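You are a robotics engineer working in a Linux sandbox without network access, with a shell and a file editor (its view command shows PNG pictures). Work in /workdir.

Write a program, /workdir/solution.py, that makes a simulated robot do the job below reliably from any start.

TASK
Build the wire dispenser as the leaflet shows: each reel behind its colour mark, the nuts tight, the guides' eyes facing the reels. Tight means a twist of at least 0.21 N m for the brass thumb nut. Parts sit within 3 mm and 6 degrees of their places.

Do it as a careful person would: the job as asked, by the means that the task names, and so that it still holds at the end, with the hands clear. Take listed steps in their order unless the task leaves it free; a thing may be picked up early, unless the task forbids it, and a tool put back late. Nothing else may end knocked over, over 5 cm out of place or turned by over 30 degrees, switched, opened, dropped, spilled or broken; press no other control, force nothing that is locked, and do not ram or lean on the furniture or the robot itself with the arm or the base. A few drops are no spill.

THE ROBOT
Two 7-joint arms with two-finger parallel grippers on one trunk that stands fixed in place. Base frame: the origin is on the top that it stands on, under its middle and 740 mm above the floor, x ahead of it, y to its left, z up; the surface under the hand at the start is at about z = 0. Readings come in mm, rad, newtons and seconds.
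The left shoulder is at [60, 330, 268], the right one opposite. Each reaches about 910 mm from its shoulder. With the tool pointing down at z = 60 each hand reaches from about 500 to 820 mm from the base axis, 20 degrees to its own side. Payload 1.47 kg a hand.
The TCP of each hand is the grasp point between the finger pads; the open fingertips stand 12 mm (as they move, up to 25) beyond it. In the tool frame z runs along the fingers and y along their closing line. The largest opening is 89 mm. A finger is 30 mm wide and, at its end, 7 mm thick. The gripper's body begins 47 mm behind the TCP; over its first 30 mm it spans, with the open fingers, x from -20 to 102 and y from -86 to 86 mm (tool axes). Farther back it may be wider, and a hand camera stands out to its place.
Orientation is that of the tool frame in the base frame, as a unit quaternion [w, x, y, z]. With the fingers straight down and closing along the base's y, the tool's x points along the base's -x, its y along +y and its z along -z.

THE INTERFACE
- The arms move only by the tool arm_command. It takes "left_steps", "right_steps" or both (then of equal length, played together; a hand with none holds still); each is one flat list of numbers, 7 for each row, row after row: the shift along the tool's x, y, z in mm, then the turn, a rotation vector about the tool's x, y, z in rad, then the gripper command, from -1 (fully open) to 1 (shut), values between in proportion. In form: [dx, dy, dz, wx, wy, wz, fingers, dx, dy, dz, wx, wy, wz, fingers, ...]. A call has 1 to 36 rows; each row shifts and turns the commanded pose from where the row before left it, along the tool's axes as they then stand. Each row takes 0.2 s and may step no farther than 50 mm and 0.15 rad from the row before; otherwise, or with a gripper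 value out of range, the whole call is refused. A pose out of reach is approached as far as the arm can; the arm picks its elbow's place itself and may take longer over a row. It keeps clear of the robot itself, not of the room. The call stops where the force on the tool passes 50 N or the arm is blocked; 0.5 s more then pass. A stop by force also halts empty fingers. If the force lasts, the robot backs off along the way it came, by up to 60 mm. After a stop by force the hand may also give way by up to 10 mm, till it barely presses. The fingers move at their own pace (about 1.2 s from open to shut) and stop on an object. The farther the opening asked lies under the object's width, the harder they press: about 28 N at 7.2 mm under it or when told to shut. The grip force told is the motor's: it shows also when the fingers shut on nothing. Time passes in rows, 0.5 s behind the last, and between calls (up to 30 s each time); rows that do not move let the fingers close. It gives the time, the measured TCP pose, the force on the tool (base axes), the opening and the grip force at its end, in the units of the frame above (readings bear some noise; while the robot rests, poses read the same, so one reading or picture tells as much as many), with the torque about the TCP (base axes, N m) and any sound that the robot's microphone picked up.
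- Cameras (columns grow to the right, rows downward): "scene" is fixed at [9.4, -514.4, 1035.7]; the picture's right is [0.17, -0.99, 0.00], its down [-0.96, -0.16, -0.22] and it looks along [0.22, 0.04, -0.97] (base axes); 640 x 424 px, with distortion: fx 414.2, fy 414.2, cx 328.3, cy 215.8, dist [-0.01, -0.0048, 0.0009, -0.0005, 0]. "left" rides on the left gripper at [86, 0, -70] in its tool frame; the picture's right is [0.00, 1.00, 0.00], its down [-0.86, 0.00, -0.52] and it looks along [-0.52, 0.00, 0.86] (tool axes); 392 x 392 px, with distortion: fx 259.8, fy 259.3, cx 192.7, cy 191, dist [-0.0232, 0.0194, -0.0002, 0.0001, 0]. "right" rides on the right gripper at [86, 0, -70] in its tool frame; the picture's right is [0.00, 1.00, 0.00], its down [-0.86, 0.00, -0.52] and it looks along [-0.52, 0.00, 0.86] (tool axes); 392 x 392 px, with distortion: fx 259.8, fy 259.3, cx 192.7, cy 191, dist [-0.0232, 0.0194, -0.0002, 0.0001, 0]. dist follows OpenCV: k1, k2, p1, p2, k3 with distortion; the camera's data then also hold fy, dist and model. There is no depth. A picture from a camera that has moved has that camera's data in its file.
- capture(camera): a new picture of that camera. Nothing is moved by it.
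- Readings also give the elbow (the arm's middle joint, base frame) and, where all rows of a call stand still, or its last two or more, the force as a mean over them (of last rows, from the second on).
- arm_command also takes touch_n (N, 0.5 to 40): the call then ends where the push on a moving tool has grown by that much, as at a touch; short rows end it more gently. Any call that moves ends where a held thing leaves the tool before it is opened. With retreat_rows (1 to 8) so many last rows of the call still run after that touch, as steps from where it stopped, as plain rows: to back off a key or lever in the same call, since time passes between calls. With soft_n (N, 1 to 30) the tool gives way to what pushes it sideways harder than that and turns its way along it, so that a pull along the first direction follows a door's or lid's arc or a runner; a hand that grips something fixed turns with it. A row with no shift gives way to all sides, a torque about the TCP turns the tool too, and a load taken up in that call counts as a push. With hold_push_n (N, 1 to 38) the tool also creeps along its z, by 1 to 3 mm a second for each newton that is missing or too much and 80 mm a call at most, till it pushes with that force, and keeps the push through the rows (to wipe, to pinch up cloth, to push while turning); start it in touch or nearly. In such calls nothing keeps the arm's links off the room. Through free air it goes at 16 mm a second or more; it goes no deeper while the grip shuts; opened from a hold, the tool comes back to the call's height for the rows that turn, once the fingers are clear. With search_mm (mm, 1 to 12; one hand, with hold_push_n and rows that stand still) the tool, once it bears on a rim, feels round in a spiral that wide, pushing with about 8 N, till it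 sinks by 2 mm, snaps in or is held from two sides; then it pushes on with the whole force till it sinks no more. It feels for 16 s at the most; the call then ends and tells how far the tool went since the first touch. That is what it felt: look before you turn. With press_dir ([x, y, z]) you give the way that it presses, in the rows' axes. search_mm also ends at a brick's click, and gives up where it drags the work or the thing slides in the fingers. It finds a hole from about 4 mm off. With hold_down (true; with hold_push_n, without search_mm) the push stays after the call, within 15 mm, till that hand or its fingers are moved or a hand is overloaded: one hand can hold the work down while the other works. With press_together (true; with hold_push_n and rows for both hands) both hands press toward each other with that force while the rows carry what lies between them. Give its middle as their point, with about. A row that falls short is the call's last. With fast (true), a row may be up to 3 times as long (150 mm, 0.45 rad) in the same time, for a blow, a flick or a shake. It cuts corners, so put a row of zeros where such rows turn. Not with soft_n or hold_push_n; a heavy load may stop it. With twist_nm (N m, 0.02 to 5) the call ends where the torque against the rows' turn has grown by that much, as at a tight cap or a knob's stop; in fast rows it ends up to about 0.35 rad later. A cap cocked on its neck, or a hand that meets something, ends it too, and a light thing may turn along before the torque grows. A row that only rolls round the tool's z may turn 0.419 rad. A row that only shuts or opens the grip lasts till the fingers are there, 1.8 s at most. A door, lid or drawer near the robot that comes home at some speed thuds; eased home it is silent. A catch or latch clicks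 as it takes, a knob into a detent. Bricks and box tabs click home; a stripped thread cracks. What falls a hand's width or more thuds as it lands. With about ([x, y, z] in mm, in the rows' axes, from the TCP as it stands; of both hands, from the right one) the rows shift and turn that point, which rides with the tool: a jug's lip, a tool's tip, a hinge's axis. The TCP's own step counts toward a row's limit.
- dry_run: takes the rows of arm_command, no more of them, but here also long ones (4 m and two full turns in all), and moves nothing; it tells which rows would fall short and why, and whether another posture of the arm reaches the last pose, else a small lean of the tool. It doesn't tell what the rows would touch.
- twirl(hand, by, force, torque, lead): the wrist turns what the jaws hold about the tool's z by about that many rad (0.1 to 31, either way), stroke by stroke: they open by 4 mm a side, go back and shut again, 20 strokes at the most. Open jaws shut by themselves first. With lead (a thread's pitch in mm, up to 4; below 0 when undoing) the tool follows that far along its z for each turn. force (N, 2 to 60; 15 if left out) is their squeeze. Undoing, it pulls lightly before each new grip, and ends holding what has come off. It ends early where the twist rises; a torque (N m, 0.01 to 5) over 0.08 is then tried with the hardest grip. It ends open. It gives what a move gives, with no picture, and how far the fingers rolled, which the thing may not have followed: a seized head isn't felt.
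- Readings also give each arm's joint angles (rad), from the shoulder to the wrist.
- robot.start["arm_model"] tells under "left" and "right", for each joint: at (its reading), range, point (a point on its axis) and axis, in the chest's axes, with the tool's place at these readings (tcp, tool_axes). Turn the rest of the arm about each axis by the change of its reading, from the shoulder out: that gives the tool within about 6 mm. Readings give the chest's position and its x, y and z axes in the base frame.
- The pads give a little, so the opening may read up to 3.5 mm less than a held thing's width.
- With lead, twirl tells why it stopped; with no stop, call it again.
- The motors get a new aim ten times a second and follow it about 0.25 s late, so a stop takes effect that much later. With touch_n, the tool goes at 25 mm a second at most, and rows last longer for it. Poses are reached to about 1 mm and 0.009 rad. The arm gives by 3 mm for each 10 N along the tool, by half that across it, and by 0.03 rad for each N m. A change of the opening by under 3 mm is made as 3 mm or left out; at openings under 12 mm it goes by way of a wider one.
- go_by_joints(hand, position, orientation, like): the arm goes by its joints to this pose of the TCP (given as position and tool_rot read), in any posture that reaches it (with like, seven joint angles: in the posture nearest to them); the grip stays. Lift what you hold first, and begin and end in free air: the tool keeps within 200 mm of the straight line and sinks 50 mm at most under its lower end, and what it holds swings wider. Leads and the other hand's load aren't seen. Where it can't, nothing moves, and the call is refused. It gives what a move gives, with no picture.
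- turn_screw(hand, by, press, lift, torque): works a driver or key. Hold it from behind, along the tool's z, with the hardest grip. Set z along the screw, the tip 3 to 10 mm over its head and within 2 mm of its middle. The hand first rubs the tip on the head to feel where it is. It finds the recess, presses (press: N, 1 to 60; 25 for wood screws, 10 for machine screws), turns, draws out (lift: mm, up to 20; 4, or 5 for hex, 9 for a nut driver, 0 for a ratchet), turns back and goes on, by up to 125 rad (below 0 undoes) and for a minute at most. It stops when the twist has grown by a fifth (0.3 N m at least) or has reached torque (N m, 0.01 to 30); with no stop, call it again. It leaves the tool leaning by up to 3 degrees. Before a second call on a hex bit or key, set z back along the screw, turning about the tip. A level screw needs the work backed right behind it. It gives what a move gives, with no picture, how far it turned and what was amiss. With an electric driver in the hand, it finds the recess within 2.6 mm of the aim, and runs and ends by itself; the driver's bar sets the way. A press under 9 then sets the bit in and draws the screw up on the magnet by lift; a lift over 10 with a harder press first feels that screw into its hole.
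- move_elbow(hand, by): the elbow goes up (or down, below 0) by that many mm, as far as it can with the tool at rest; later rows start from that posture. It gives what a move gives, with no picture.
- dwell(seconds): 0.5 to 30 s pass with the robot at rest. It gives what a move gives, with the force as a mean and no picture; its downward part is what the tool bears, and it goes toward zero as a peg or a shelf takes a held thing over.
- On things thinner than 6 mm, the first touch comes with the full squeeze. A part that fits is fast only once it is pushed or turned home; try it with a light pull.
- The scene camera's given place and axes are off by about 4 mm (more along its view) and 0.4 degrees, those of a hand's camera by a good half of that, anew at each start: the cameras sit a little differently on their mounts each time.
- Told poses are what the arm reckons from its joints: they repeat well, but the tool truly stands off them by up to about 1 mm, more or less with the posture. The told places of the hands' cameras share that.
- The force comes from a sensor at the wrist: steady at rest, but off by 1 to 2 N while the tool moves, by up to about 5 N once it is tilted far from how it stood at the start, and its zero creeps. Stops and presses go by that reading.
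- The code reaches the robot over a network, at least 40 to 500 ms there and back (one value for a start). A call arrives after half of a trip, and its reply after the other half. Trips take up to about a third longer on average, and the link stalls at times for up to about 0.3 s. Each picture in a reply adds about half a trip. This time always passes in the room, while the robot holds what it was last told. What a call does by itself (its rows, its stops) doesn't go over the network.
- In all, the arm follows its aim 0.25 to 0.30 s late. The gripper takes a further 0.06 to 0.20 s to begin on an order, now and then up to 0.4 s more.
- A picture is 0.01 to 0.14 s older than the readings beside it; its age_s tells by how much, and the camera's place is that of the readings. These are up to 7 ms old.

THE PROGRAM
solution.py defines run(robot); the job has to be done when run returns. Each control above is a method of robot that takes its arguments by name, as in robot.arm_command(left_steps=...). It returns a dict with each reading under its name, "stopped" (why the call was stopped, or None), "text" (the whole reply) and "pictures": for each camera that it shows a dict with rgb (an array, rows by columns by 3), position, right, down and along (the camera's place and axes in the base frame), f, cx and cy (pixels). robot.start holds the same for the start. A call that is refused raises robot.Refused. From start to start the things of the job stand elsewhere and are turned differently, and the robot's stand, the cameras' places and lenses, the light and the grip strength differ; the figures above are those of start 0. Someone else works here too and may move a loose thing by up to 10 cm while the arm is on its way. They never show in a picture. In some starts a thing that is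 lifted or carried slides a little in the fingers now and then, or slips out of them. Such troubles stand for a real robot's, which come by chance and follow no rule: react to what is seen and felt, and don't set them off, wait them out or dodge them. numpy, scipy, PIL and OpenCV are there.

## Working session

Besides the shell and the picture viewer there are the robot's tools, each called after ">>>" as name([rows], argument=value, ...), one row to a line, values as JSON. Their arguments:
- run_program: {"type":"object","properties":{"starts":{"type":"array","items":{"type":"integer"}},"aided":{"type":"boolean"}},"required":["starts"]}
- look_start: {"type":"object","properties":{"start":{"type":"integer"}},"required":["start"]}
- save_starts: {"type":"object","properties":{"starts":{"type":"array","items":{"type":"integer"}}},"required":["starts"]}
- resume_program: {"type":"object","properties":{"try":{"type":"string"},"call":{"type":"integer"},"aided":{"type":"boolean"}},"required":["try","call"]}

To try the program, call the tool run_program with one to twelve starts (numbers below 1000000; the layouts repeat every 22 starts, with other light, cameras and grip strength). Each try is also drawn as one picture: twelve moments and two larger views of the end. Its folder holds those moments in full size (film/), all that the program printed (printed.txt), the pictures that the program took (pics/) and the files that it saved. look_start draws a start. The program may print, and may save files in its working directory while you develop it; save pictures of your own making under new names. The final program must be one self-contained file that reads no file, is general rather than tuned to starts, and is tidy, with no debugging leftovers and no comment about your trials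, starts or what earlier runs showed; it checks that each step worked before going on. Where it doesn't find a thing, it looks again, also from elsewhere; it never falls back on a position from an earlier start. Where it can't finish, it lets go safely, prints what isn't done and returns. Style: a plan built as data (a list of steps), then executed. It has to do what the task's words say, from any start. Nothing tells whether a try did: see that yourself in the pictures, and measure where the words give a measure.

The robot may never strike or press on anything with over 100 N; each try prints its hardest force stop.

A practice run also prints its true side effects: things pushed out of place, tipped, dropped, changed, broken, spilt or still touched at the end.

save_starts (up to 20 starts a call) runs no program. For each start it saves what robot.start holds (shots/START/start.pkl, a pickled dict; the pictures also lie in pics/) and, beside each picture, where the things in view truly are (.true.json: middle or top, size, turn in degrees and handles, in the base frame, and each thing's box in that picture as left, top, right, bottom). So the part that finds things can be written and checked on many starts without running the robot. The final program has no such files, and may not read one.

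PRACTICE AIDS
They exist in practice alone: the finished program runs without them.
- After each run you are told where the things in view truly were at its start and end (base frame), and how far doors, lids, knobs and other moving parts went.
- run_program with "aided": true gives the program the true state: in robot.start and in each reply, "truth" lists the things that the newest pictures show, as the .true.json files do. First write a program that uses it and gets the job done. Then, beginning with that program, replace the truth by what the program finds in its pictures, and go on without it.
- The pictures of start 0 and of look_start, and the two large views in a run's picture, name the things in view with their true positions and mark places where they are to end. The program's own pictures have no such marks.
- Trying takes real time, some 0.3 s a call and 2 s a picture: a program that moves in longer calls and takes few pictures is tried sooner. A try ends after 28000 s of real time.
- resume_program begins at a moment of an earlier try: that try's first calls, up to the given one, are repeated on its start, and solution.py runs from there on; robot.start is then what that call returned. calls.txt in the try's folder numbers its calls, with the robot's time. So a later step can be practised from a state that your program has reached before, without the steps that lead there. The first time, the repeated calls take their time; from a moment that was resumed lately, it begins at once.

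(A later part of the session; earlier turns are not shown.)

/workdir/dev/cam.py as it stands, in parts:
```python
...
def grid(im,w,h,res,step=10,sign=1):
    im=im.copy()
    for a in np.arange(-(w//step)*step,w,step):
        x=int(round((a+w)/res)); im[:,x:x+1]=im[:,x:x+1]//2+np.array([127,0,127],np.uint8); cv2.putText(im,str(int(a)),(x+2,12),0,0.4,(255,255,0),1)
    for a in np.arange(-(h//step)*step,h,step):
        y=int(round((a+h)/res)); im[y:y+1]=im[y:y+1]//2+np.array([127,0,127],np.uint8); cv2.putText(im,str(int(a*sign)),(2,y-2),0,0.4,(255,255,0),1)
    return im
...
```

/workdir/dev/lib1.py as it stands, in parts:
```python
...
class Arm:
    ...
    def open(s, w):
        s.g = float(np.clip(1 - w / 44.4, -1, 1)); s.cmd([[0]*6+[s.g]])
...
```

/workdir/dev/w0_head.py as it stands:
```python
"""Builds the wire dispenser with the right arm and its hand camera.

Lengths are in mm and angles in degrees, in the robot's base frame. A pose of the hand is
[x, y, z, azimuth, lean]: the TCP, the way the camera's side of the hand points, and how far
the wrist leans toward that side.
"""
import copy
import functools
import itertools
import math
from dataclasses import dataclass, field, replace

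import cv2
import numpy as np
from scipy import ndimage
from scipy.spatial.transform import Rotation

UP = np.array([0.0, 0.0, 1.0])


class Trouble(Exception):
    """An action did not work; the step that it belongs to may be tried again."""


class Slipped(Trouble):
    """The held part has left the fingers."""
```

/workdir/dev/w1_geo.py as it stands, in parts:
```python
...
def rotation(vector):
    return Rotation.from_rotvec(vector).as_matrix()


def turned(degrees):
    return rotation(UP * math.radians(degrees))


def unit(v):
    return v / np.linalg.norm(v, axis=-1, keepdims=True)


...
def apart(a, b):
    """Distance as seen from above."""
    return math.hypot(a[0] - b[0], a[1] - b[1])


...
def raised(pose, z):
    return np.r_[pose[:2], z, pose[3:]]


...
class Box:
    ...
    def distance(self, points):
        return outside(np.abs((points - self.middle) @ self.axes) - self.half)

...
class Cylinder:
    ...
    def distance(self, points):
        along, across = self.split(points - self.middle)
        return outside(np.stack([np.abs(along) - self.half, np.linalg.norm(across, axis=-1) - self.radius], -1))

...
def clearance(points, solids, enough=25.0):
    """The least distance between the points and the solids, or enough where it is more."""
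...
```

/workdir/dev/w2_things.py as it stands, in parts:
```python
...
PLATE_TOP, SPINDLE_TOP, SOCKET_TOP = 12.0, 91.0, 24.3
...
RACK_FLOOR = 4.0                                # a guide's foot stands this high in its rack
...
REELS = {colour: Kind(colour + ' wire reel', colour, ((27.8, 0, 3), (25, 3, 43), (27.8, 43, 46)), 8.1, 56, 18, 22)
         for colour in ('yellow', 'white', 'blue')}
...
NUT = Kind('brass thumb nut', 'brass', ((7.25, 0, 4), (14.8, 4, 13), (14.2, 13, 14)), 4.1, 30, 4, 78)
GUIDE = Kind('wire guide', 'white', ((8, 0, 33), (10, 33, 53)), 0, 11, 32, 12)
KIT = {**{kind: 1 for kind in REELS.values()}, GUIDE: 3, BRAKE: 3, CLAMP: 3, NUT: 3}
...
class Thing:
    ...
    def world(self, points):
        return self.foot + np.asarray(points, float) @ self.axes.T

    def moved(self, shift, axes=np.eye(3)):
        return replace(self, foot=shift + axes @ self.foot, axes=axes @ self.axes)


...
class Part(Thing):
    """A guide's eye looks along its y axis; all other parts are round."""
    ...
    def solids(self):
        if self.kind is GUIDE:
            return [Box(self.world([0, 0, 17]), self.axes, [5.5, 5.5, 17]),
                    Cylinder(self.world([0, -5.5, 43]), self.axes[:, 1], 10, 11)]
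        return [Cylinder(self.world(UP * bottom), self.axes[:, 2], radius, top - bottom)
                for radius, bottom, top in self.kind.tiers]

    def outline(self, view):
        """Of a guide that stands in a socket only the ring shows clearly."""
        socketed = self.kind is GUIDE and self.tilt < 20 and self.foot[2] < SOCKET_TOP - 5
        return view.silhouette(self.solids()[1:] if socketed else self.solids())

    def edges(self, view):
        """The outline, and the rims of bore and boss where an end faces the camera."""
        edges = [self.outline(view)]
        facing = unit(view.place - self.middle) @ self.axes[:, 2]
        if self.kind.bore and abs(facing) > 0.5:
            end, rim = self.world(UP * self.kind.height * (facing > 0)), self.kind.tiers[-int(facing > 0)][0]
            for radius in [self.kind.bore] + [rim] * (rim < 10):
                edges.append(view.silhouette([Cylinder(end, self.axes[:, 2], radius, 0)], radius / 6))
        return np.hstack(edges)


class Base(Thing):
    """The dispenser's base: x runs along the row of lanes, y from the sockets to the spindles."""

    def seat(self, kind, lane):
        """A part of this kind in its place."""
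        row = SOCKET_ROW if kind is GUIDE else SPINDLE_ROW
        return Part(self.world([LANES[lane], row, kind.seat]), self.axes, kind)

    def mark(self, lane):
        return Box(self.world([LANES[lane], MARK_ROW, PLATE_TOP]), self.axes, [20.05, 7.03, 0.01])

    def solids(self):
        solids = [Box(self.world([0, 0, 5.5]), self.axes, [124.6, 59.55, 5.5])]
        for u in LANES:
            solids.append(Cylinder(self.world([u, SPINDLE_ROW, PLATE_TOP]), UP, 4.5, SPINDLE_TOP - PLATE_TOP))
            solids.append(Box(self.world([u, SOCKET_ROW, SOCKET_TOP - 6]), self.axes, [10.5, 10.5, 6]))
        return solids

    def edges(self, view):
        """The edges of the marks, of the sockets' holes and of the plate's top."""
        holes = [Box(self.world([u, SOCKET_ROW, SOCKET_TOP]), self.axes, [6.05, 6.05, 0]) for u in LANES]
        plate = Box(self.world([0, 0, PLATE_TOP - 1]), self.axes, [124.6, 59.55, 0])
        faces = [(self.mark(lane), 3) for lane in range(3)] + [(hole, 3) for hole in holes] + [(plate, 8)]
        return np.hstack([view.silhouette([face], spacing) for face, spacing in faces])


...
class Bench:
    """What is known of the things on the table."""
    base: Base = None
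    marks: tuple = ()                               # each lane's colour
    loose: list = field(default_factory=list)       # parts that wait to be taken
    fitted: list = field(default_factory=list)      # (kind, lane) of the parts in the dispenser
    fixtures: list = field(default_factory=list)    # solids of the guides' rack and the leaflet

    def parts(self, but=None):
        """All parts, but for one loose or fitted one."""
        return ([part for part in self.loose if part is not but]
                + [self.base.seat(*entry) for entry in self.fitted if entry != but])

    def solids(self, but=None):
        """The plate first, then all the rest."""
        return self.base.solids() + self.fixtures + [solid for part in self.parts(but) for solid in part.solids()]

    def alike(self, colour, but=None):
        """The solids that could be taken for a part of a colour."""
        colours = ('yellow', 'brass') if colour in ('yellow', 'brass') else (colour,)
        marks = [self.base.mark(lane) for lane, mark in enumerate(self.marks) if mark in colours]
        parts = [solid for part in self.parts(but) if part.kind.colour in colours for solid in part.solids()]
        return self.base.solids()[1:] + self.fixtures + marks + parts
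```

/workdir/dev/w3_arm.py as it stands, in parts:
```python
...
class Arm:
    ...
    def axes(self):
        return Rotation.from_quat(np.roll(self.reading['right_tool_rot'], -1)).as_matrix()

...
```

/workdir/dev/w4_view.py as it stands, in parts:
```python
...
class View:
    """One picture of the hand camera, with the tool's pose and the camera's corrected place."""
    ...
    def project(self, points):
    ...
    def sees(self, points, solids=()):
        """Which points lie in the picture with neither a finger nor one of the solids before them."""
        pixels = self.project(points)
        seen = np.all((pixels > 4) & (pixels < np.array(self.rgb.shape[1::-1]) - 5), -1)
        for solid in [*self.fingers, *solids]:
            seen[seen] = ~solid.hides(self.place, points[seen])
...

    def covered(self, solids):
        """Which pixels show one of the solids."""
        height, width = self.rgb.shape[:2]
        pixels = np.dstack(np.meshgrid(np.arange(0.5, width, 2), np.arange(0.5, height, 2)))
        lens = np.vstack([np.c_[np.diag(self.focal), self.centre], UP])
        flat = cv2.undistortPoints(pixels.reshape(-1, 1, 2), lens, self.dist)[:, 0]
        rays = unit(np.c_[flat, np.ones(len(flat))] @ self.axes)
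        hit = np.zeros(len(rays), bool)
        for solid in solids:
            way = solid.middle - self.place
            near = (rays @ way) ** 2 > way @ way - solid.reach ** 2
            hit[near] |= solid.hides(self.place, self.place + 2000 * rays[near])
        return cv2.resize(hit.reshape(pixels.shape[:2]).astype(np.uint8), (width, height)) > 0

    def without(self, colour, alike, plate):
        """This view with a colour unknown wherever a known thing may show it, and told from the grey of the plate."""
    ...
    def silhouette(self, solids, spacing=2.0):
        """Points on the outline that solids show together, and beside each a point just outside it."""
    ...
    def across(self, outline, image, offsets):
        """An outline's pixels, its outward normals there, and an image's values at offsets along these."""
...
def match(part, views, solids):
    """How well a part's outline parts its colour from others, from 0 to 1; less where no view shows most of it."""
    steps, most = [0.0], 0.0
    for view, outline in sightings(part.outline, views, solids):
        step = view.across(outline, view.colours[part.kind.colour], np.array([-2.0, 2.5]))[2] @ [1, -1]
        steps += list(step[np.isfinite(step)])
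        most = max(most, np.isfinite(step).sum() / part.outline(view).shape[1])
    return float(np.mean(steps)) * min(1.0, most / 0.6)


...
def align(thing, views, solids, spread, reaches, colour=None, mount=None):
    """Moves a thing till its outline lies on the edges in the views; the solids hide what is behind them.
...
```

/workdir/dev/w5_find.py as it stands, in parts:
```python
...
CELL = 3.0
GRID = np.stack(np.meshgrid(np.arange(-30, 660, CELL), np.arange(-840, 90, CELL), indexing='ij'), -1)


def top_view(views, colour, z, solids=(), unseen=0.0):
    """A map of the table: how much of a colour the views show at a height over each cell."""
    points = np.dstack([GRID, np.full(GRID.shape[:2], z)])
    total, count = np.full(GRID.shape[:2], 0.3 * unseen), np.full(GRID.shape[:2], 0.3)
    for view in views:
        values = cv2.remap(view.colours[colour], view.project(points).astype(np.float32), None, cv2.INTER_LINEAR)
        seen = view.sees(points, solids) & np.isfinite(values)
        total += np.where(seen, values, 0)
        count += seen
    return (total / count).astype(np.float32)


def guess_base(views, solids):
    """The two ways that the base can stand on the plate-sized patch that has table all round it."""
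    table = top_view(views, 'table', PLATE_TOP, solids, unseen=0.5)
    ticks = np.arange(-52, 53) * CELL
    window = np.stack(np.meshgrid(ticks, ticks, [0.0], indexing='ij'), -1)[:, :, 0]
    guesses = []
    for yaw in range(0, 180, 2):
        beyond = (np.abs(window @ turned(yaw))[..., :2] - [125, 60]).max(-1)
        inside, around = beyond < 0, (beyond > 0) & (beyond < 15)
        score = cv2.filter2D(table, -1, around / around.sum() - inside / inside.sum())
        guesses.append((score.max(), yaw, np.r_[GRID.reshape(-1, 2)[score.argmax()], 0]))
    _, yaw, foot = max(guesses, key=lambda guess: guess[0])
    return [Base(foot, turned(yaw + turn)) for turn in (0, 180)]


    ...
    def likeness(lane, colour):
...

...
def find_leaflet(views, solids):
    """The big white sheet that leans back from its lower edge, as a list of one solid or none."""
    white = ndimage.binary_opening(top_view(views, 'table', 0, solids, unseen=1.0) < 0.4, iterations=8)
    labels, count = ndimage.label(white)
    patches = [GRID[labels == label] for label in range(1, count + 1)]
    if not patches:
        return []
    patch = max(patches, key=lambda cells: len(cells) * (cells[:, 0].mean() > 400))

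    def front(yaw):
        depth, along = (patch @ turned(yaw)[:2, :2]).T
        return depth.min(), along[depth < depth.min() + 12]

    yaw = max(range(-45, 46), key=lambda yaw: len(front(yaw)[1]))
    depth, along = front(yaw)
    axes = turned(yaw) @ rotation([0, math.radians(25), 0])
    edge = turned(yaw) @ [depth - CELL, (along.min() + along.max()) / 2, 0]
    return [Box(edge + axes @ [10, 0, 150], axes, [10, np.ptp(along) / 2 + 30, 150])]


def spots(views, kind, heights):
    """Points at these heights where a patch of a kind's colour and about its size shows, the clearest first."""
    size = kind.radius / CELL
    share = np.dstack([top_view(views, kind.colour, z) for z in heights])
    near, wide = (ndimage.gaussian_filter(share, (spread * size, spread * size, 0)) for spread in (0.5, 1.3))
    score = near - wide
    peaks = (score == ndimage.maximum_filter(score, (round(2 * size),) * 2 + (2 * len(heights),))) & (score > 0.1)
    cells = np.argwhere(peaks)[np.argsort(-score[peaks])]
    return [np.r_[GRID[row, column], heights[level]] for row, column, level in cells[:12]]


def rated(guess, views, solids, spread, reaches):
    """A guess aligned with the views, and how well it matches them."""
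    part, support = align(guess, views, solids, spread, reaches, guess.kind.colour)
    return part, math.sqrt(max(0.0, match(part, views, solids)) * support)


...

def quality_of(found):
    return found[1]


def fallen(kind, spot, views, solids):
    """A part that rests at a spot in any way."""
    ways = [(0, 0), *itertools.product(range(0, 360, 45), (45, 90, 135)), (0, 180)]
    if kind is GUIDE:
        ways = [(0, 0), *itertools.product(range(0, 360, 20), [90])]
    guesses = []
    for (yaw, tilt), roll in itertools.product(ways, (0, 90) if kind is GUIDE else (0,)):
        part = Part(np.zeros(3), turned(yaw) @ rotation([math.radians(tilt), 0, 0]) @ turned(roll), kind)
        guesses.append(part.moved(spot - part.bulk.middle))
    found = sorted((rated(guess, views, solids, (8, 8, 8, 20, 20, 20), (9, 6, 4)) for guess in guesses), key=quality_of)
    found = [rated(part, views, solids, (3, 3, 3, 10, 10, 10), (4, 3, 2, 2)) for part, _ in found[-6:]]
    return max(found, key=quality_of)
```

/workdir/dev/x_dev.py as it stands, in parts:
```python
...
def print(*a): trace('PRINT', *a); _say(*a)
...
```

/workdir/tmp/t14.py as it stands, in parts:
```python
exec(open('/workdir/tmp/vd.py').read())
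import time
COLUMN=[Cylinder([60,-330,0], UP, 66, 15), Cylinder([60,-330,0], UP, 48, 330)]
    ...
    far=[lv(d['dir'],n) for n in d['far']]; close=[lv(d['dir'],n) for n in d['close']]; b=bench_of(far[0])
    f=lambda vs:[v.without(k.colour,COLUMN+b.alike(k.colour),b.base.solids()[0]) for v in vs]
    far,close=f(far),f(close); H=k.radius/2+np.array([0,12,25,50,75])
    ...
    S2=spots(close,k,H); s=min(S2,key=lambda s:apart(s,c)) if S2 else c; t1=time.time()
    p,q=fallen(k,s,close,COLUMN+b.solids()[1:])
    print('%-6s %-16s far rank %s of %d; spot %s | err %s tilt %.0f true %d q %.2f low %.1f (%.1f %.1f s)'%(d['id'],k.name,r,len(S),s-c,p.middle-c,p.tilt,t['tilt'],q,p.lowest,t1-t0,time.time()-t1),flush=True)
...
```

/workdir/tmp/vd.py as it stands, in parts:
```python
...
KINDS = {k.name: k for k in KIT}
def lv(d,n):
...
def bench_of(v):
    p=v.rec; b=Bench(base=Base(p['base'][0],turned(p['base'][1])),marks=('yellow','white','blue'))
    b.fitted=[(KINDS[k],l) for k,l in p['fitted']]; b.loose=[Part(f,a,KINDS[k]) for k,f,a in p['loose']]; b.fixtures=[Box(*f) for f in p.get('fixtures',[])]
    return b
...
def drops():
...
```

View /workdir/tmp/a0.png

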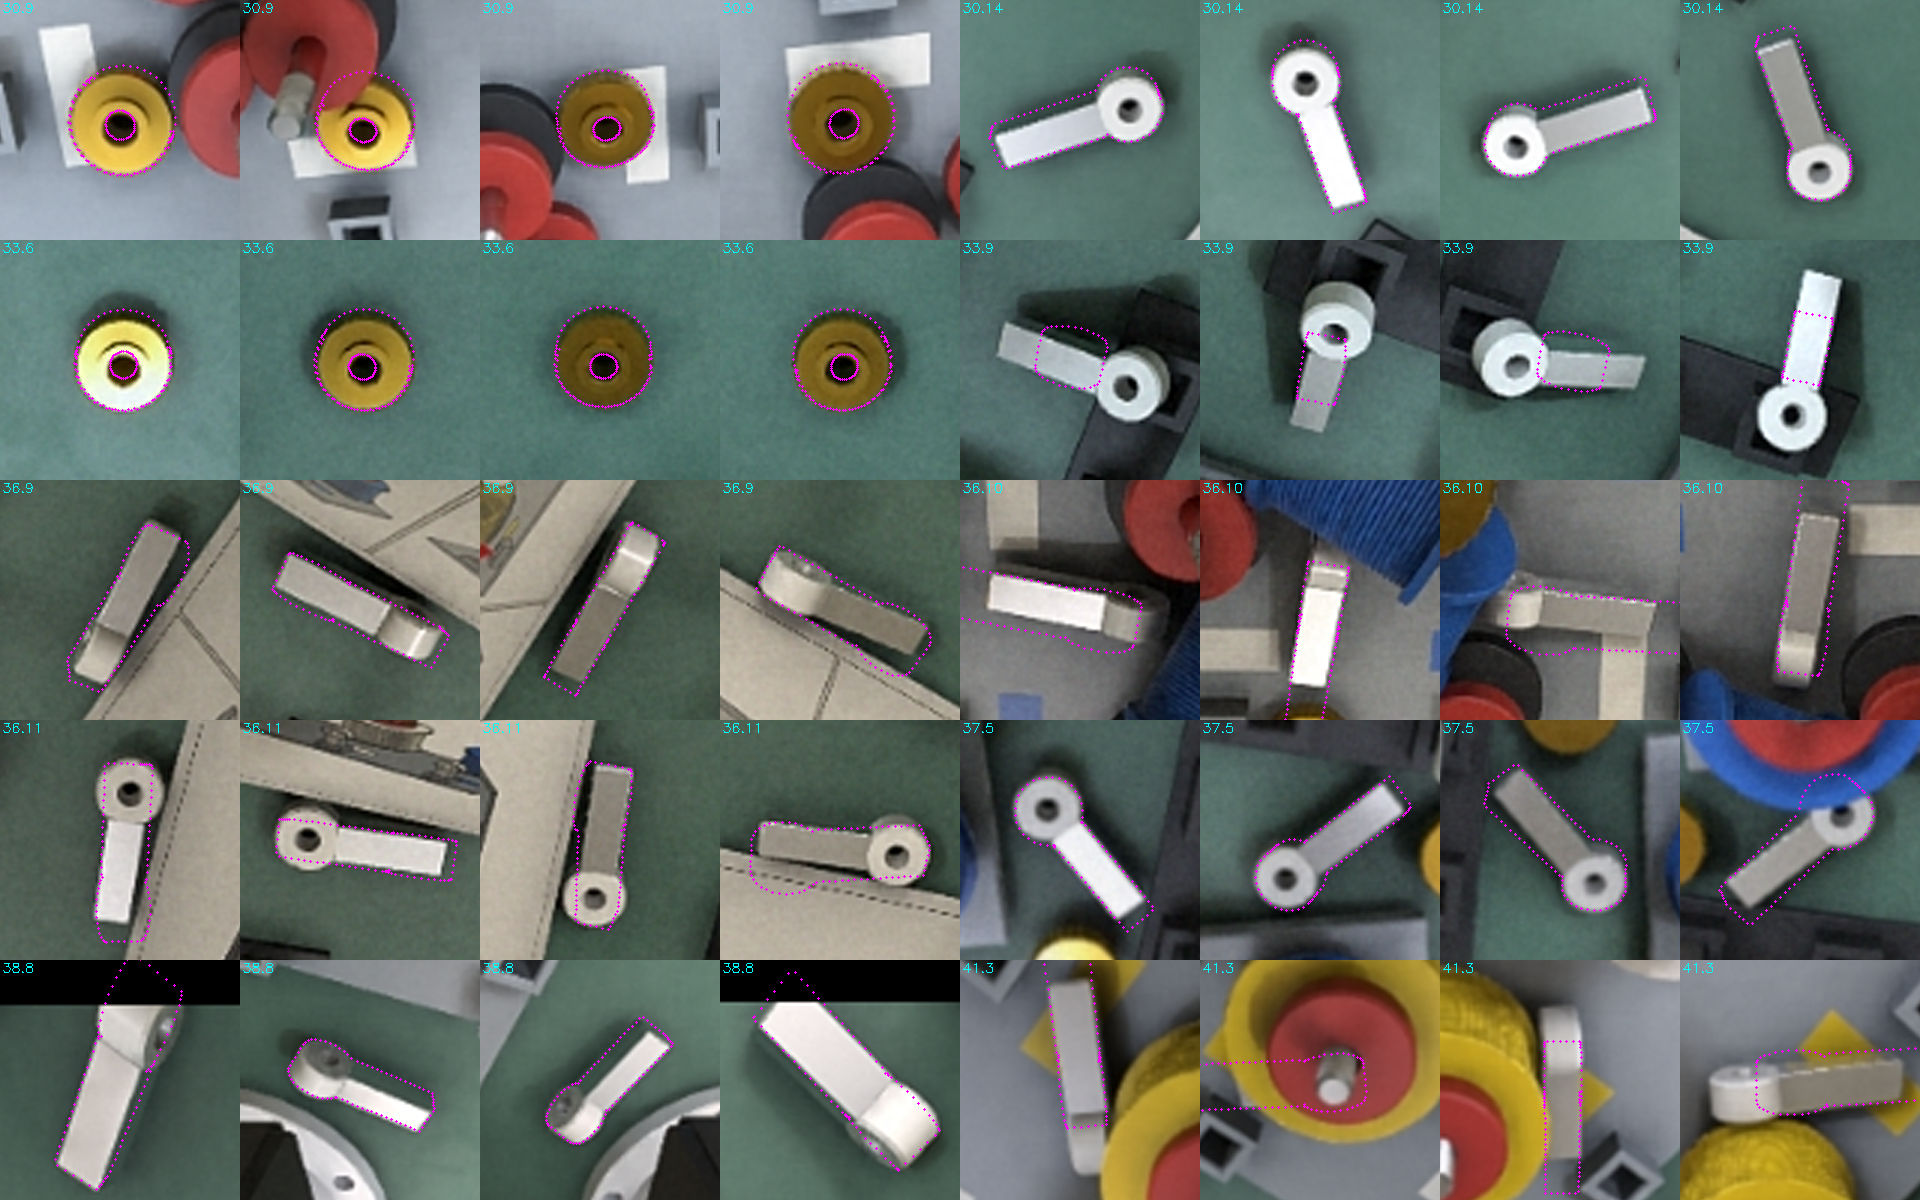

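```bash
cd /workdir; python - <<'EOF'
s=open('dev/w2_things.py').read()
i=s.index('    def edges(self, view):\n        """The outline, and the rims'); j=s.index('class Base(Thing)')
s=s[:i]+'''    def edges(self, view):
        """The outline, the rims round the bore where it faces the camera, and the upper face of a lying guide."""
        edges = [self.outline(view)]
        drum = self.solids()[1] if self.kind is GUIDE else Cylinder(self.foot, self.axes[:, 2], 0, self.kind.height)
        facing = unit(view.place - drum.middle) @ drum.axis
        if abs(facing) > 0.5:
            end, rim = drum.middle + np.sign(facing) * drum.half * drum.axis, self.kind.tiers[-int(facing > 0)][0]
            for radius in [self.kind.bore] + [rim] * (rim < 8):
                edges.append(view.silhouette([Cylinder(end, drum.axis, radius, 0)], radius / 6))
        if self.kind is GUIDE and self.tilt > 45:
            side = np.eye(3)[np.argmax(np.abs(self.axes[2, :2]))]
            middle = self.world([0, 0, 16.5] + 5.5 * side * np.sign(self.axes[2] @ side))
            edges.append(view.silhouette([Box(middle, self.axes, [5.5, 5.5, 16.5] * (1 - side))], 1.0))
        return np.hstack(edges)


'''+s[j:]
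s=s.replace("((8, 0, 33), (10, 33, 53)), 0, 11, 32, 12)","((8, 0, 33), (10, 33, 53)), 3.6, 11, 32, 12)")
s=s.replace('''    fixtures: list = field(default_factory=list)    # solids of the guides' rack and the leaflet
''','''    rack: list = field(default_factory=list)        # solids of the black rack that the guides stand in
    leaflet: list = field(default_factory=list)     # its solid
''')
s=s.replace('''        return self.base.solids() + self.fixtures + [solid for part in self.parts(but) for solid in part.solids()]''',
'''        parts = [solid for part in self.parts(but) for solid in part.solids()]
        return self.base.solids() + self.rack + self.leaflet + parts''')
s=s.replace('''        return self.base.solids()[1:] + self.fixtures + marks + parts''','''        return self.base.solids()[1:] + self.rack * (colour == 'black') + self.leaflet + marks + parts''')
open('dev/w2_things.py','w').write(s)

s=open('dev/w4_view.py').read()
s=s.replace('''        step = view.across(outline, view.colours[part.kind.colour], np.array([-2.0, 2.5]))[2] @ [1, -1]
''','''        values = view.across(outline, view.colours[part.kind.colour], np.array([-5.0, -2.0, 2.5]))[2]
        step = values[:, :2].max(1) - values[:, 2]
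''')
s=s.replace('''    def covered(self, solids):''','''    def likeness(self, colour, points):
        """How much of a colour shows at a two-dimensional array of points."""
        return cv2.remap(self.colours[colour], self.project(points).astype(np.float32), None, cv2.INTER_LINEAR)

    def covered(self, solids):''')
open('dev/w4_view.py','w').write(s)

s=open('dev/w5_find.py').read()
i=s.index('def top_view('); j=s.index('def guess_base')
s=s[:i]+'''def lattice(*counts):
    """Points a cell apart round the origin, so many to each side along x, y and z."""
    return CELL * np.stack(np.meshgrid(*(np.arange(-count, count + 1) for count in counts), indexing='ij'), -1)


def share(views, colour, points, solids=(), unseen=0.0):
    """How much of a colour the views show at each point of a grid."""
    rows = points.reshape(len(points), -1, 3)
    total, count = np.full(rows.shape[:2], 0.3 * unseen), np.full(rows.shape[:2], 0.3)
    for view in views:
        values = view.likeness(colour, rows)
        seen = view.sees(rows, solids) & np.isfinite(values)
        total += np.where(seen, values, 0)
        count += seen
    return (total / count).astype(np.float32).reshape(points.shape[:-1])


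'''+s[j:]
s=s.replace("GRID = np.stack(np.meshgrid(np.arange(-30, 660, CELL), np.arange(-840, 90, CELL), indexing='ij'), -1)","TABLE = np.stack(np.meshgrid(np.arange(-60, 720, CELL), np.arange(-900, 90, CELL), [0], indexing='ij'), -1)[:, :, 0]")
s=s.replace("top_view(views, 'table', PLATE_TOP, solids, unseen=0.5)","share(views, 'table', TABLE + UP * PLATE_TOP, solids, unseen=0.5)")
s=s.replace("""    ticks = np.arange(-52, 53) * CELL
    window = np.stack(np.meshgrid(ticks, ticks, [0.0], indexing='ij'), -1)[:, :, 0]
""","""    window = lattice(52, 52, 0)[:, :, 0]
""")
s=s.replace("np.r_[GRID.reshape(-1, 2)[score.argmax()], 0]","TABLE.reshape(-1, 3)[score.argmax()]")
s=s.replace("top_view(views, 'table', 0, solids, unseen=1.0)","share(views, 'table', TABLE, solids, unseen=1.0)")
s=s.replace("patches = [GRID[labels == label]","patches = [TABLE[labels == label, :2]")
s=s.replace("""    share = np.dstack([top_view(views, kind.colour, z) for z in heights])
    near, wide = (ndimage.gaussian_filter(share, (spread * size, spread * size, 0)) for spread in (0.5, 1.3))""","""    points = TABLE[:, :, None] + np.outer(heights, UP)
    shown = share(views, kind.colour, points)
    near, wide = (ndimage.gaussian_filter(shown, (spread * size, spread * size, 0)) for spread in (0.5, 1.3))""")
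s=s.replace("""    cells = np.argwhere(peaks)[np.argsort(-score[peaks])]
    return [np.r_[GRID[row, column], heights[level]] for row, column, level in cells[:12]]""","""    return points[peaks][np.argsort(-score[peaks])][:12]""")
i=s.index('def fallen(')
s=s[:i]+'''def best_place(part, points, shown):
    """A part shifted to where a grid shows its colour on its upper faces and not round them, and how well."""
    cells = lattice(*[round(part.kind.height / 2 / CELL) + 7] * 3)
    depth = np.min([solid.distance(part.middle + cells) for solid in part.solids()], axis=0)
    upper = (depth < 0.5) & (np.roll(depth, -1, axis=2) >= 0.5)
    around = (depth > 2.5) & (depth < 7) & ndimage.binary_dilation(upper, iterations=3)
    score = signal.fftconvolve(shown, (upper / upper.sum() - around / around.sum())[::-1, ::-1, ::-1], 'same')
    score[points[..., 2] - part.middle[2] + part.lowest < -2] = -1
    return part.moved(points.reshape(-1, 3)[score.argmax()] - part.middle), score.max()


def sunk(part, solids):
    """How deep a part would stick in the table or in the solids."""
    return max(0.0, -part.lowest, -clearance(np.vstack([part.hull, part.middle]), solids))


def fallen(kind, spot, views, solids):
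    """A part that rests near a spot in any way; solids: the plate, then all else."""
    points = raised(spot, max(spot[2], 30)) + lattice(16, 16, 14)
    shown = share(views, kind.colour, points, solids[1:], unseen=0.4)
    ways = itertools.product((0, 65, 85, 105), (0, 90)) if kind is GUIDE else [(tilt, 0) for tilt in range(0, 181, 30)]
    found = []
    for (tilt, roll), side in itertools.product(ways, (0, 180)):
        guesses = [Part(np.zeros(3), turned(side + yaw) @ rotation([math.radians(tilt), 0, 0]) @ turned(roll), kind)
                   for yaw in range(0, 180, 45 if tilt in (0, 180) else 15 if kind is GUIDE else 30)]
        guess, _ = max((best_place(guess, points, shown) for guess in guesses), key=quality_of)
        part, support = align(guess, views, solids[1:], (3, 3, 3, 10, 10, 10), (5, 4, 3, 2, 2))
        quality = math.sqrt(max(0.0, match(part, views, solids[1:])) * support)
        found.append((part, quality - 0.05 * max(0.0, sunk(part, solids) - 1.5)))
    return max(found, key=quality_of)
'''
open('dev/w5_find.py','w').write(s)
s=open('dev/w0_head.py').read()
s=s.replace("from scipy import ndimage","from scipy import ndimage, signal")
open('dev/w0_head.py','w').write(s)
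s=open('tmp/vd.py').read()
s=s.replace("b.fixtures=[Box(*f) for f in p.get('fixtures',[])]","F=[Box(*f) for f in p.get('fixtures',[])]; b.rack=[f for f in F if abs(f.half[0]-27)<0.1 and f.half[1]==15]; b.leaflet=[f for f in F if f not in b.rack and f.half[2]>100]; b.junk=[f for f in F if f not in b.rack+b.leaflet]")
open('tmp/vd.py','w').write(s)
s=open('tmp/t14.py').read()
s=s.replace("COLUMN+b.alike(k.colour)","COLUMN+b.alike(k.colour)+b.junk").replace("COLUMN+b.solids()[1:]","b.solids()+COLUMN")
open('tmp/t14.py','w').write(s)
EOF
(python tmp/t14.py 0 > tmp/o0.txt 2>&1 & python tmp/t14.py 1 > tmp/o1.txt 2>&1; wait); cat tmp/o0.txt tmp/o1.txt | sort -k2,2 -k1,1 | sed -E 's/spot \[[^]]*\]//'
```

```text
                                                              ^^
                                                              ^^
  File "/workdir/tmp/t14.py", line 12, in <module>
  File "/workdir/tmp/t14.py", line 12, in <module>
Traceback (most recent call last):
Traceback (most recent call last):
ValueError: The truth value of an array with more than one element is ambiguous. Use a.any() or a.all()
ValueError: The truth value of an array with more than one element is ambiguous. Use a.any() or a.all()
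    S2=spots(close,k,H); s=min(S2,key=lambda s:apart(s,c)) if S2 else c; t1=time.time()
    S2=spots(close,k,H); s=min(S2,key=lambda s:apart(s,c)) if S2 else c; t1=time.time()
```

```bash
cd /workdir; sed -i 's/if S2 else c/if len(S2) else c/' tmp/t14.py; cat > tmp/r14.sh <<'EOF'
(python tmp/t14.py 0 > tmp/o0.txt 2>&1 & python tmp/t14.py 1 > tmp/o1.txt 2>&1; wait); cat tmp/o0.txt tmp/o1.txt | sort -k2,2 -k1,1 | sed -E 's/spot \[[^]]*\]//; s/  +/ /g'
EOF
bash tmp/r14.sh
```

```text
30.5 blue wire reel far rank 0 of 3; | err [-1.2 -0.6 -0.4] tilt 90 true 90 q 0.95 low -0.3 (1.8 3.0 s)
33.2 blue wire reel far rank 0 of 3; | err [ 0.5 -0.6 -0.3] tilt 90 true 90 q 0.95 low -0.2 (1.9 3.4 s)
36.2 blue wire reel far rank 0 of 3; | err [-0.7 0.2 -0. ] tilt 69 true 105 q 0.68 low 9.7 (2.0 3.9 s)
38.1 blue wire reel far rank 0 of 3; | err [-0.7 0.1 -0.7] tilt 0 true 180 q 0.99 low -0.9 (2.0 3.4 s)
40.2 blue wire reel far rank 0 of 3; | err [-0.2 1.1 -0.1] tilt 163 true 162 q 0.92 low -0.3 (2.3 3.2 s)
30.9 brass thumb nut far rank 0 of 2; | err [-0.6 -0.3 -2. ] tilt 178 true 180 q 0.79 low 9.6 (1.9 2.2 s)
33.6 brass thumb nut far rank 0 of 2; | err [ 0.1 -0.7 -1.6] tilt 179 true 180 q 0.82 low -1.7 (1.9 2.2 s)
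36.6 brass thumb nut far rank 0 of 1; | err [-0.8 0.1 -0.6] tilt 1 true 0 q 0.92 low -0.8 (1.9 2.2 s)
36.7 brass thumb nut far rank 0 of 1; | err [-0.9 -0.6 -1.7] tilt 178 true 180 q 0.82 low 9.9 (1.9 2.1 s)
37.2 brass thumb nut far rank 0 of 1; | err [-0.1 -0.7 -0.2] tilt 1 true 0 q 0.91 low 11.7 (1.9 2.4 s)
37.4 brass thumb nut far rank 0 of 1; | err [ 0.3 -0.2 -0.3] tilt 3 true 0 q 0.91 low -0.7 (1.9 2.4 s)
38.5 brass thumb nut far rank 0 of 3; | err [-0.8 0. -0.4] tilt 1 true 0 q 0.93 low -0.6 (2.1 2.3 s)
40.6 brass thumb nut far rank 0 of 1; | err [0.2 1.3 0. ] tilt 143 true 143 q 0.85 low 10.9 (2.0 2.1 s)
40.7 brass thumb nut far rank 0 of 1; | err [-0.7 0.9 0.1] tilt 170 true 66 q 0.59 low 16.8 (1.8 2.1 s)
40.8 brass thumb nut far rank 0 of 1; | err [-0.2 1. -0.3] tilt 90 true 90 q 0.90 low 10.9 (1.8 2.0 s)
41.0 brass thumb nut far rank 0 of 1; | err [ 0.2 0.9 -0.6] tilt 2 true 0 q 0.93 low -0.8 (1.8 2.5 s)
41.2 brass thumb nut far rank 0 of 1; | err [-0.1 1.1 -1.1] tilt 179 true 180 q 0.84 low -1.3 (1.8 2.4 s)
30.6 clamp hub far rank 0 of 1; | err [-0.8 0.1 -0.4] tilt 179 true 180 q 0.91 low 11.3 (1.9 1.9 s)
33.3 clamp hub far rank 0 of 1; | err [ 0.8 -1. -0.4] tilt 37 true 36 q 0.99 low 11.0 (1.9 2.0 s)
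33.5 clamp hub far rank 0 of 1; | err [ 0.1 -0.4 -0.6] tilt 38 true 36 q 0.97 low -1.2 (1.9 2.0 s)
36.3 clamp hub far rank 0 of 2; | err [ 0.3 -0.5 -0.2] tilt 179 true 180 q 0.92 low -0.4 (1.8 2.2 s)
37.0 clamp hub far rank 0 of 1; | err [ 0.6 -0.7 0.3] tilt 179 true 180 q 0.92 low 0.1 (1.9 2.3 s)
38.3 clamp hub far rank 0 of 1; | err [-1.3 -0.1 0. ] tilt 1 true 0 q 0.94 low 11.8 (1.9 2.1 s)
40.4 clamp hub far rank 0 of 1; | err [-0.4 0.9 -0.6] tilt 38 true 36 q 0.98 low -1.2 (1.8 2.1 s)
40.5 clamp hub far rank 0 of 1; | err [ 0.1 0.7 -0.1] tilt 90 true 90 q 0.93 low 0.3 (1.9 2.1 s)
30.4 white wire reel far rank 1 of 12; | err [-0.5 -0.8 -0.4] tilt 0 true 180 q 0.92 low -0.5 (1.8 2.9 s)
36.1 white wire reel far rank 0 of 12; | err [-0.3 -0.7 -0.1] tilt 0 true 180 q 0.95 low -0.3 (2.2 3.2 s)
40.1 white wire reel far rank 0 of 12; | err [-0.2 0.7 -0. ] tilt 0 true 180 q 0.95 low -0.1 (1.9 3.4 s)
33.9 wire guide far rank 0 of 12; | err [ 0.6 -0.4 -0.7] tilt 65 true 66 q 0.91 low -1.2 (1.9 4.3 s)
36.9 wire guide far rank 0 of 12; | err [-0.1 -0.7 -0.6] tilt 85 true 84 q 0.86 low -1.1 (1.9 4.2 s)
37.5 wire guide far rank 0 of 12; | err [ 0.4 -0.6 -0.6] tilt 91 true 90 q 0.84 low -1.1 (2.0 4.3 s)
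37.6 wire guide far rank 0 of 12; | err [ 0.7 -0.3 -1. ] tilt 98 true 98 q 0.90 low -1.7 (2.1 4.4 s)
38.8 wire guide far rank 0 of 12; | err [-0.6 0.6 0.4] tilt 83 true 84 q 0.81 low -0.6 (2.0 4.3 s)
41.3 wire guide far rank None of 12; | err [ 0.7 -0.5 0. ] tilt 84 true 84 q 0.84 low 11.4 (1.9 4.5 s)
41.4 wire guide far rank 1 of 12; | err [ 0.9 1.3 -1. ] tilt 90 true 90 q 0.87 low -1.5 (1.9 4.3 s)
41.5 wire guide far rank 1 of 12; | err [ 0.1 1.3 -0.3] tilt 75 true 76 q 0.90 low -0.9 (2.0 3.9 s)
30.3 yellow wire reel far rank 0 of 1; | err [-1.1 -0.6 -0.4] tilt 0 true 0 q 0.92 low -0.5 (1.8 2.9 s)
33.0 yellow wire reel far rank 0 of 1; | err [ 0.7 -0.6 -0.3] tilt 0 true 180 q 0.95 low -0.5 (1.9 3.3 s)
30.10 brass thumb nut far rank 0 of 4; | err [-2.5 0.9 -2.6] tilt 34 true 154 q 0.81 low 10.7 (1.9 2.1 s)
30.12 wire guide far rank 0 of 12; | err [-1.8 -0.1 -0.7] tilt 90 true 89 q 0.73 low -1.1 (1.9 4.0 s)
30.14 wire guide far rank 0 of 12; | err [-1.2 -0.3 -0.9] tilt 90 true 90 q 0.87 low -0.5 (2.2 4.0 s)
33.11 wire guide far rank 0 of 12; | err [ 0.1 0. -0.3] tilt 84 true 84 q 0.85 low -0.7 (1.8 4.2 s)
36.10 wire guide far rank 0 of 12; | err [ 0.3 0. -0.4] tilt 84 true 84 q 0.81 low 11.2 (2.0 3.8 s)
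36.11 wire guide far rank 0 of 12; | err [ 0.1 0.5 -1. ] tilt 89 true 90 q 0.86 low -1.2 (2.0 3.9 s)
```

```bash
cd /workdir
python - <<'EOF'
s=open('dev/w5_find.py').read()
i=s.index('def rated(')
s=s[:i]+'''def quality_of(found):
    return found[1]


def rated(guess, views, solids, spread, reaches):
    """A guess aligned with the views, and how well it matches them. The sides of a lying guide show no colour."""
    colour = None if guess.kind is GUIDE and guess.tilt > 20 else guess.kind.colour
    part, support = align(guess, views, solids, spread, reaches, colour)
    return part, math.sqrt(max(0.0, match(part, views, solids)) * support)


def standing(kind, spot, views, solids):
    """A part that stands at a spot as the kit was laid out."""
    if kind is GUIDE:
        guesses = [Part(raised(spot, RACK_FLOOR), turned(yaw), kind) for yaw in (0, 45, 90, 135)]
    else:
        guesses = [Part(raised(spot, 0), np.eye(3), kind)]
    spread = (6, 6, 0, 0, 0, 30 * (kind is GUIDE))
    return max((rated(guess, views, solids, spread, (6, 4, 3, 2, 2)) for guess in guesses), key=quality_of)


def best_place(part, points, shown):
    """A part shifted to where a grid shows its colour on its upper faces and not round them, and how well."""
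    cells = lattice(*[round(part.kind.height / 2 / CELL) + 7] * 3)
    depth = np.min([solid.distance(part.middle + cells) for solid in part.solids()], axis=0)
    upper = (depth < 0.5) & (np.roll(depth, -1, axis=2) >= 0.5)
    around = (depth > 2.5) & (depth < 7) & ndimage.binary_dilation(upper, iterations=3)
    score = signal.fftconvolve(shown, np.flip(upper / upper.sum() - around / around.sum()), 'same')
    score[points[..., 2] - part.middle[2] + part.lowest < -2] = -1
    return part.moved(points.reshape(-1, 3)[score.argmax()] - part.middle), score.max()


def fallen(kind, spot, views, solids, plate):
    """A part that rests near a spot in any way that does not stick in the table or the plate."""
    points = raised(spot, max(spot[2], 30)) + lattice(16, 16, 14)
    shown = share(views, kind.colour, points, solids, unseen=0.4)
    ways = itertools.product((0, 65, 85, 105), (0, 90)) if kind is GUIDE else [(tilt, 0) for tilt in range(0, 181, 30)]
    found = []
    for (tilt, roll), side in itertools.product(ways, (0, 180)):
        guesses = [Part(np.zeros(3), turned(side + yaw) @ rotation([math.radians(tilt), 0, 0]) @ turned(roll), kind)
                   for yaw in range(0, 180, 45 if tilt in (0, 180) else 15 if kind is GUIDE else 30)]
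        guess, _ = max((best_place(guess, points, shown) for guess in guesses), key=quality_of)
        part, quality = rated(guess, views, solids, (4, 4, 4, 15, 15, 15), (6, 5, 4, 3, 2, 2))
        sunk = -min(part.lowest, clearance(part.hull, [plate] + solids * (kind is not GUIDE or part.tilt > 20)))
        found.append((part, quality - 0.05 * max(0.0, sunk - 1.5)))
    part, quality = max(found, key=quality_of)
    return squared(part), quality


def squared(part):
    """A part that is nearly upright made quite so, and stood on what is under it. A reel has no upper end."""
    if part.kind in REELS.values() and part.tilt > 90:
        part = Part(part.world(UP * part.kind.height), part.axes * [1, -1, -1], part.kind)
    if part.tilt < 6:
        part = Part(part.middle - UP * part.kind.height / 2, turned(part.yaw), part.kind)
    floor = 0 if part.lowest < 2.5 else PLATE_TOP if abs(part.lowest - PLATE_TOP) < 2.5 else part.lowest
    return part.moved(UP * (floor - part.lowest))
'''
open('dev/w5_find.py','w').write(s)

s=open('tmp/t14.py').read()
s=s.replace("fallen(k,s,close,b.solids()+COLUMN)","fallen(k,s,close,b.solids()[1:]+COLUMN,b.solids()[0])")
open('tmp/t14.py','w').write(s)
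EOF
bash tmp/r14.sh | grep -E "nut|36.2|guide"
cat > tmp/t15.py <<'EOF'
exec(open('/workdir/tmp/vd.py').read())
COLUMN=[Cylinder([60,-330,0], UP, 66, 15), Cylinder([60,-330,0], UP, 48, 330)]
for d in drops():
    k=KINDS[d['kind']]; c=np.array(d['truth']['centre'])
    if k.colour!='white': continue
    far=[lv(d['dir'],n) for n in d['far']]; b=bench_of(far[0])
    far=[v.without(k.colour,COLUMN+b.alike(k.colour)+b.junk,b.base.solids()[0]) for v in far]; H=k.radius/2+np.array([0,12,25,50,75])
    size = k.radius / CELL; points = TABLE[:, :, None] + np.outer(H, UP); shown = share(far, k.colour, points)
    near, wide = (ndimage.gaussian_filter(shown, (spread * size, spread * size, 0)) for spread in (0.5, 1.3)); score=near-wide
    S=spots(far,k,H)
    print(d['id'],c,' '.join('%s%s:%.2f'%('*' if apart(s,c)<28 else '',s.astype(int).tolist(),score[(points==s).all(-1)][0]) for s in S[:5]))
EOF
python tmp/t15.py
```

```text
36.2 blue wire reel far rank 0 of 3; | err [-0.8 -0.4 0.8] tilt 75 true 105 q 0.94 low 12.0 (1.7 2.9 s)
30.9 brass thumb nut far rank 0 of 2; | err [-0.5 -0.4 -3.9] tilt 0 true 180 q 0.75 low 8.1 (1.7 1.9 s)
33.6 brass thumb nut far rank 0 of 2; | err [ 0.1 -0.7 0.1] tilt 179 true 180 q 0.82 low -0.0 (1.6 1.9 s)
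36.6 brass thumb nut far rank 0 of 1; | err [-0.5 0.2 0. ] tilt 0 true 0 q 0.92 low 0.0 (1.8 2.0 s)
36.7 brass thumb nut far rank 0 of 1; | err [-0.9 -0.6 0.8] tilt 177 true 180 q 0.81 low 12.0 (1.7 1.9 s)
37.2 brass thumb nut far rank 0 of 1; | err [-0.3 -0.5 0. ] tilt 0 true 0 q 0.90 low 12.0 (1.8 2.1 s)
37.4 brass thumb nut far rank 0 of 1; | err [ 0.1 -0.2 0. ] tilt 0 true 0 q 0.92 low 0.0 (1.9 2.1 s)
38.5 brass thumb nut far rank 0 of 3; | err [-0.8 0.1 0. ] tilt 0 true 0 q 0.93 low 0.0 (1.7 2.0 s)
40.6 brass thumb nut far rank 0 of 1; | err [0.2 1.3 1.1] tilt 143 true 143 q 0.85 low 12.0 (1.7 1.8 s)
40.7 brass thumb nut far rank 0 of 1; | err [-0.4 1.2 0.7] tilt 66 true 66 q 0.87 low 12.0 (1.7 1.8 s)
40.8 brass thumb nut far rank 0 of 1; | err [-0.1 1. 0.8] tilt 90 true 90 q 0.89 low 12.0 (1.6 1.8 s)
41.0 brass thumb nut far rank 0 of 1; | err [0.2 0.9 0. ] tilt 0 true 0 q 0.94 low 0.0 (1.5 2.3 s)
41.2 brass thumb nut far rank 0 of 1; | err [-0.1 1.1 0.2] tilt 179 true 180 q 0.85 low 0.0 (1.7 2.2 s)
33.9 wire guide far rank 0 of 12; | err [ 0.6 -0.4 0.5] tilt 65 true 66 q 0.91 low 0.0 (1.8 3.8 s)
36.9 wire guide far rank 0 of 12; | err [-0.1 -0.7 0.5] tilt 84 true 84 q 0.87 low 0.0 (1.8 4.0 s)
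37.5 wire guide far rank 0 of 12; | err [ 0.5 -0.6 0.8] tilt 91 true 90 q 0.84 low 0.0 (1.8 4.0 s)
37.6 wire guide far rank 0 of 12; | err [ 0.6 -0.3 0.7] tilt 98 true 98 q 0.90 low 0.0 (1.9 4.3 s)
38.8 wire guide far rank 0 of 12; | err [-0.6 0.6 1. ] tilt 82 true 84 q 0.81 low 0.0 (1.7 3.4 s)
41.3 wire guide far rank None of 12; | err [ 0.8 -0.5 0.9] tilt 85 true 84 q 0.84 low 12.0 (1.6 3.8 s)
41.4 wire guide far rank 1 of 12; | err [0.9 1.3 0.6] tilt 90 true 90 q 0.86 low 0.0 (1.8 4.0 s)
41.5 wire guide far rank 1 of 12; | err [0.1 1.3 0.7] tilt 75 true 76 q 0.89 low 0.0 (1.7 3.6 s)
30.10 brass thumb nut far rank 0 of 4; | err [-2.5 0.8 -1. ] tilt 35 true 154 q 0.82 low 12.0 (1.8 1.8 s)
30.12 wire guide far rank 0 of 12; | err [-1.8 -0.1 0.4] tilt 91 true 89 q 0.72 low 0.0 (1.7 3.7 s)
30.14 wire guide far rank 0 of 12; | err [-1.2 -0.2 -0.3] tilt 90 true 90 q 0.87 low 0.0 (1.8 3.5 s)
33.11 wire guide far rank 0 of 12; | err [0.1 0. 0.5] tilt 83 true 84 q 0.85 low 0.0 (1.7 3.6 s)
36.10 wire guide far rank 0 of 12; | err [ 0.3 -0. 0.5] tilt 84 true 84 q 0.81 low 12.0 (1.7 3.6 s)
36.11 wire guide far rank 0 of 12; | err [0.1 0.5 0.2] tilt 89 true 90 q 0.86 low 0.0 (1.7 3.6 s)
30.4 [ 215. -250.   23.] [33, -405, 88]:0.43 *[216, -258, 13]:0.43 [27, -258, 88]:0.42 [0, -393, 63]:0.41 [18, -840, 88]:0.38
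30.12 [ 347. -528.   10.] *[330, -525, 17]:0.43 [-60, -105, 5]:0.37 [-60, -69, 5]:0.36 [-3, 51, 80]:0.36 [-60, -774, 5]:0.35
30.14 [ 403. -402.    6.] *[411, -390, 5]:0.42 *[393, -414, 5]:0.41 [0, 48, 80]:0.37 [-60, -105, 5]:0.37 [-33, 66, 55]:0.36
33.9 [ 342. -459.   16.] *[357, -456, 17]:0.42 *[330, -462, 17]:0.37 [519, -183, 17]:0.36 [-60, -69, 5]:0.36 [-60, -105, 5]:0.36
33.11 [ 422. -578.    8.] *[423, -564, 17]:0.44 *[420, -594, 17]:0.42 [-60, -105, 5]:0.36 [-60, -69, 5]:0.36 [-60, -507, 5]:0.36
36.1 [ 315. -267.   23.] *[318, -270, 38]:0.45 [36, -408, 88]:0.43 [30, -258, 88]:0.43 [3, -399, 63]:0.42 [-60, -495, 13]:0.40
36.9 [ 433. -435.    8.] *[432, -417, 5]:0.39 [-60, -69, 5]:0.37 [-60, -348, 5]:0.36 [-60, -105, 5]:0.36 *[432, -450, 17]:0.36
36.10 [ 227. -477.   20.] *[207, -474, 17]:0.41 [-60, -69, 5]:0.37 [-60, -105, 5]:0.36 [-60, -507, 5]:0.35 [-60, -342, 5]:0.35
36.11 [ 426. -588.    6.] *[423, -570, 5]:0.42 [-60, -105, 5]:0.37 [-60, -69, 5]:0.36 [-60, -345, 5]:0.36 [-60, -648, 5]:0.36
37.5 [ 327. -530.    6.] *[315, -519, 5]:0.41 *[339, -543, 5]:0.37 [-60, -69, 5]:0.35 [-60, -105, 5]:0.35 [-60, 87, 17]:0.34
37.6 [ 356. -596.   13.] *[360, -612, 5]:0.47 [-60, -105, 5]:0.34 [-60, -69, 5]:0.34 [192, -390, 55]:0.33 [0, 48, 80]:0.33
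38.8 [ 136. -385.    8.] *[144, -369, 17]:0.41 *[123, -399, 5]:0.39 [501, -348, 17]:0.39 [-6, 51, 80]:0.38 [-39, 66, 55]:0.37
40.1 [ 299. -243.   23.] *[303, -246, 38]:0.46 [36, -408, 88]:0.42 [33, -258, 88]:0.42 [6, -399, 63]:0.41 [0, -267, 63]:0.40
41.3 [ 244. -362.   20.] [498, -552, 17]:0.43 [-60, -102, 5]:0.36 [-60, -354, 5]:0.35 [-60, -312, 5]:0.35 [-60, -213, 5]:0.33
41.4 [ 508. -627.    6.] [492, -555, 30]:0.42 *[495, -615, 17]:0.41 *[519, -639, 5]:0.39 [-60, -351, 5]:0.36 [-60, -102, 5]:0.35
41.5 [ 323. -513.   12.] [480, -570, 55]:0.43 *[315, -513, 17]:0.39 *[339, -510, 17]:0.38 [-60, -351, 5]:0.36 [495, -549, 5]:0.35
```

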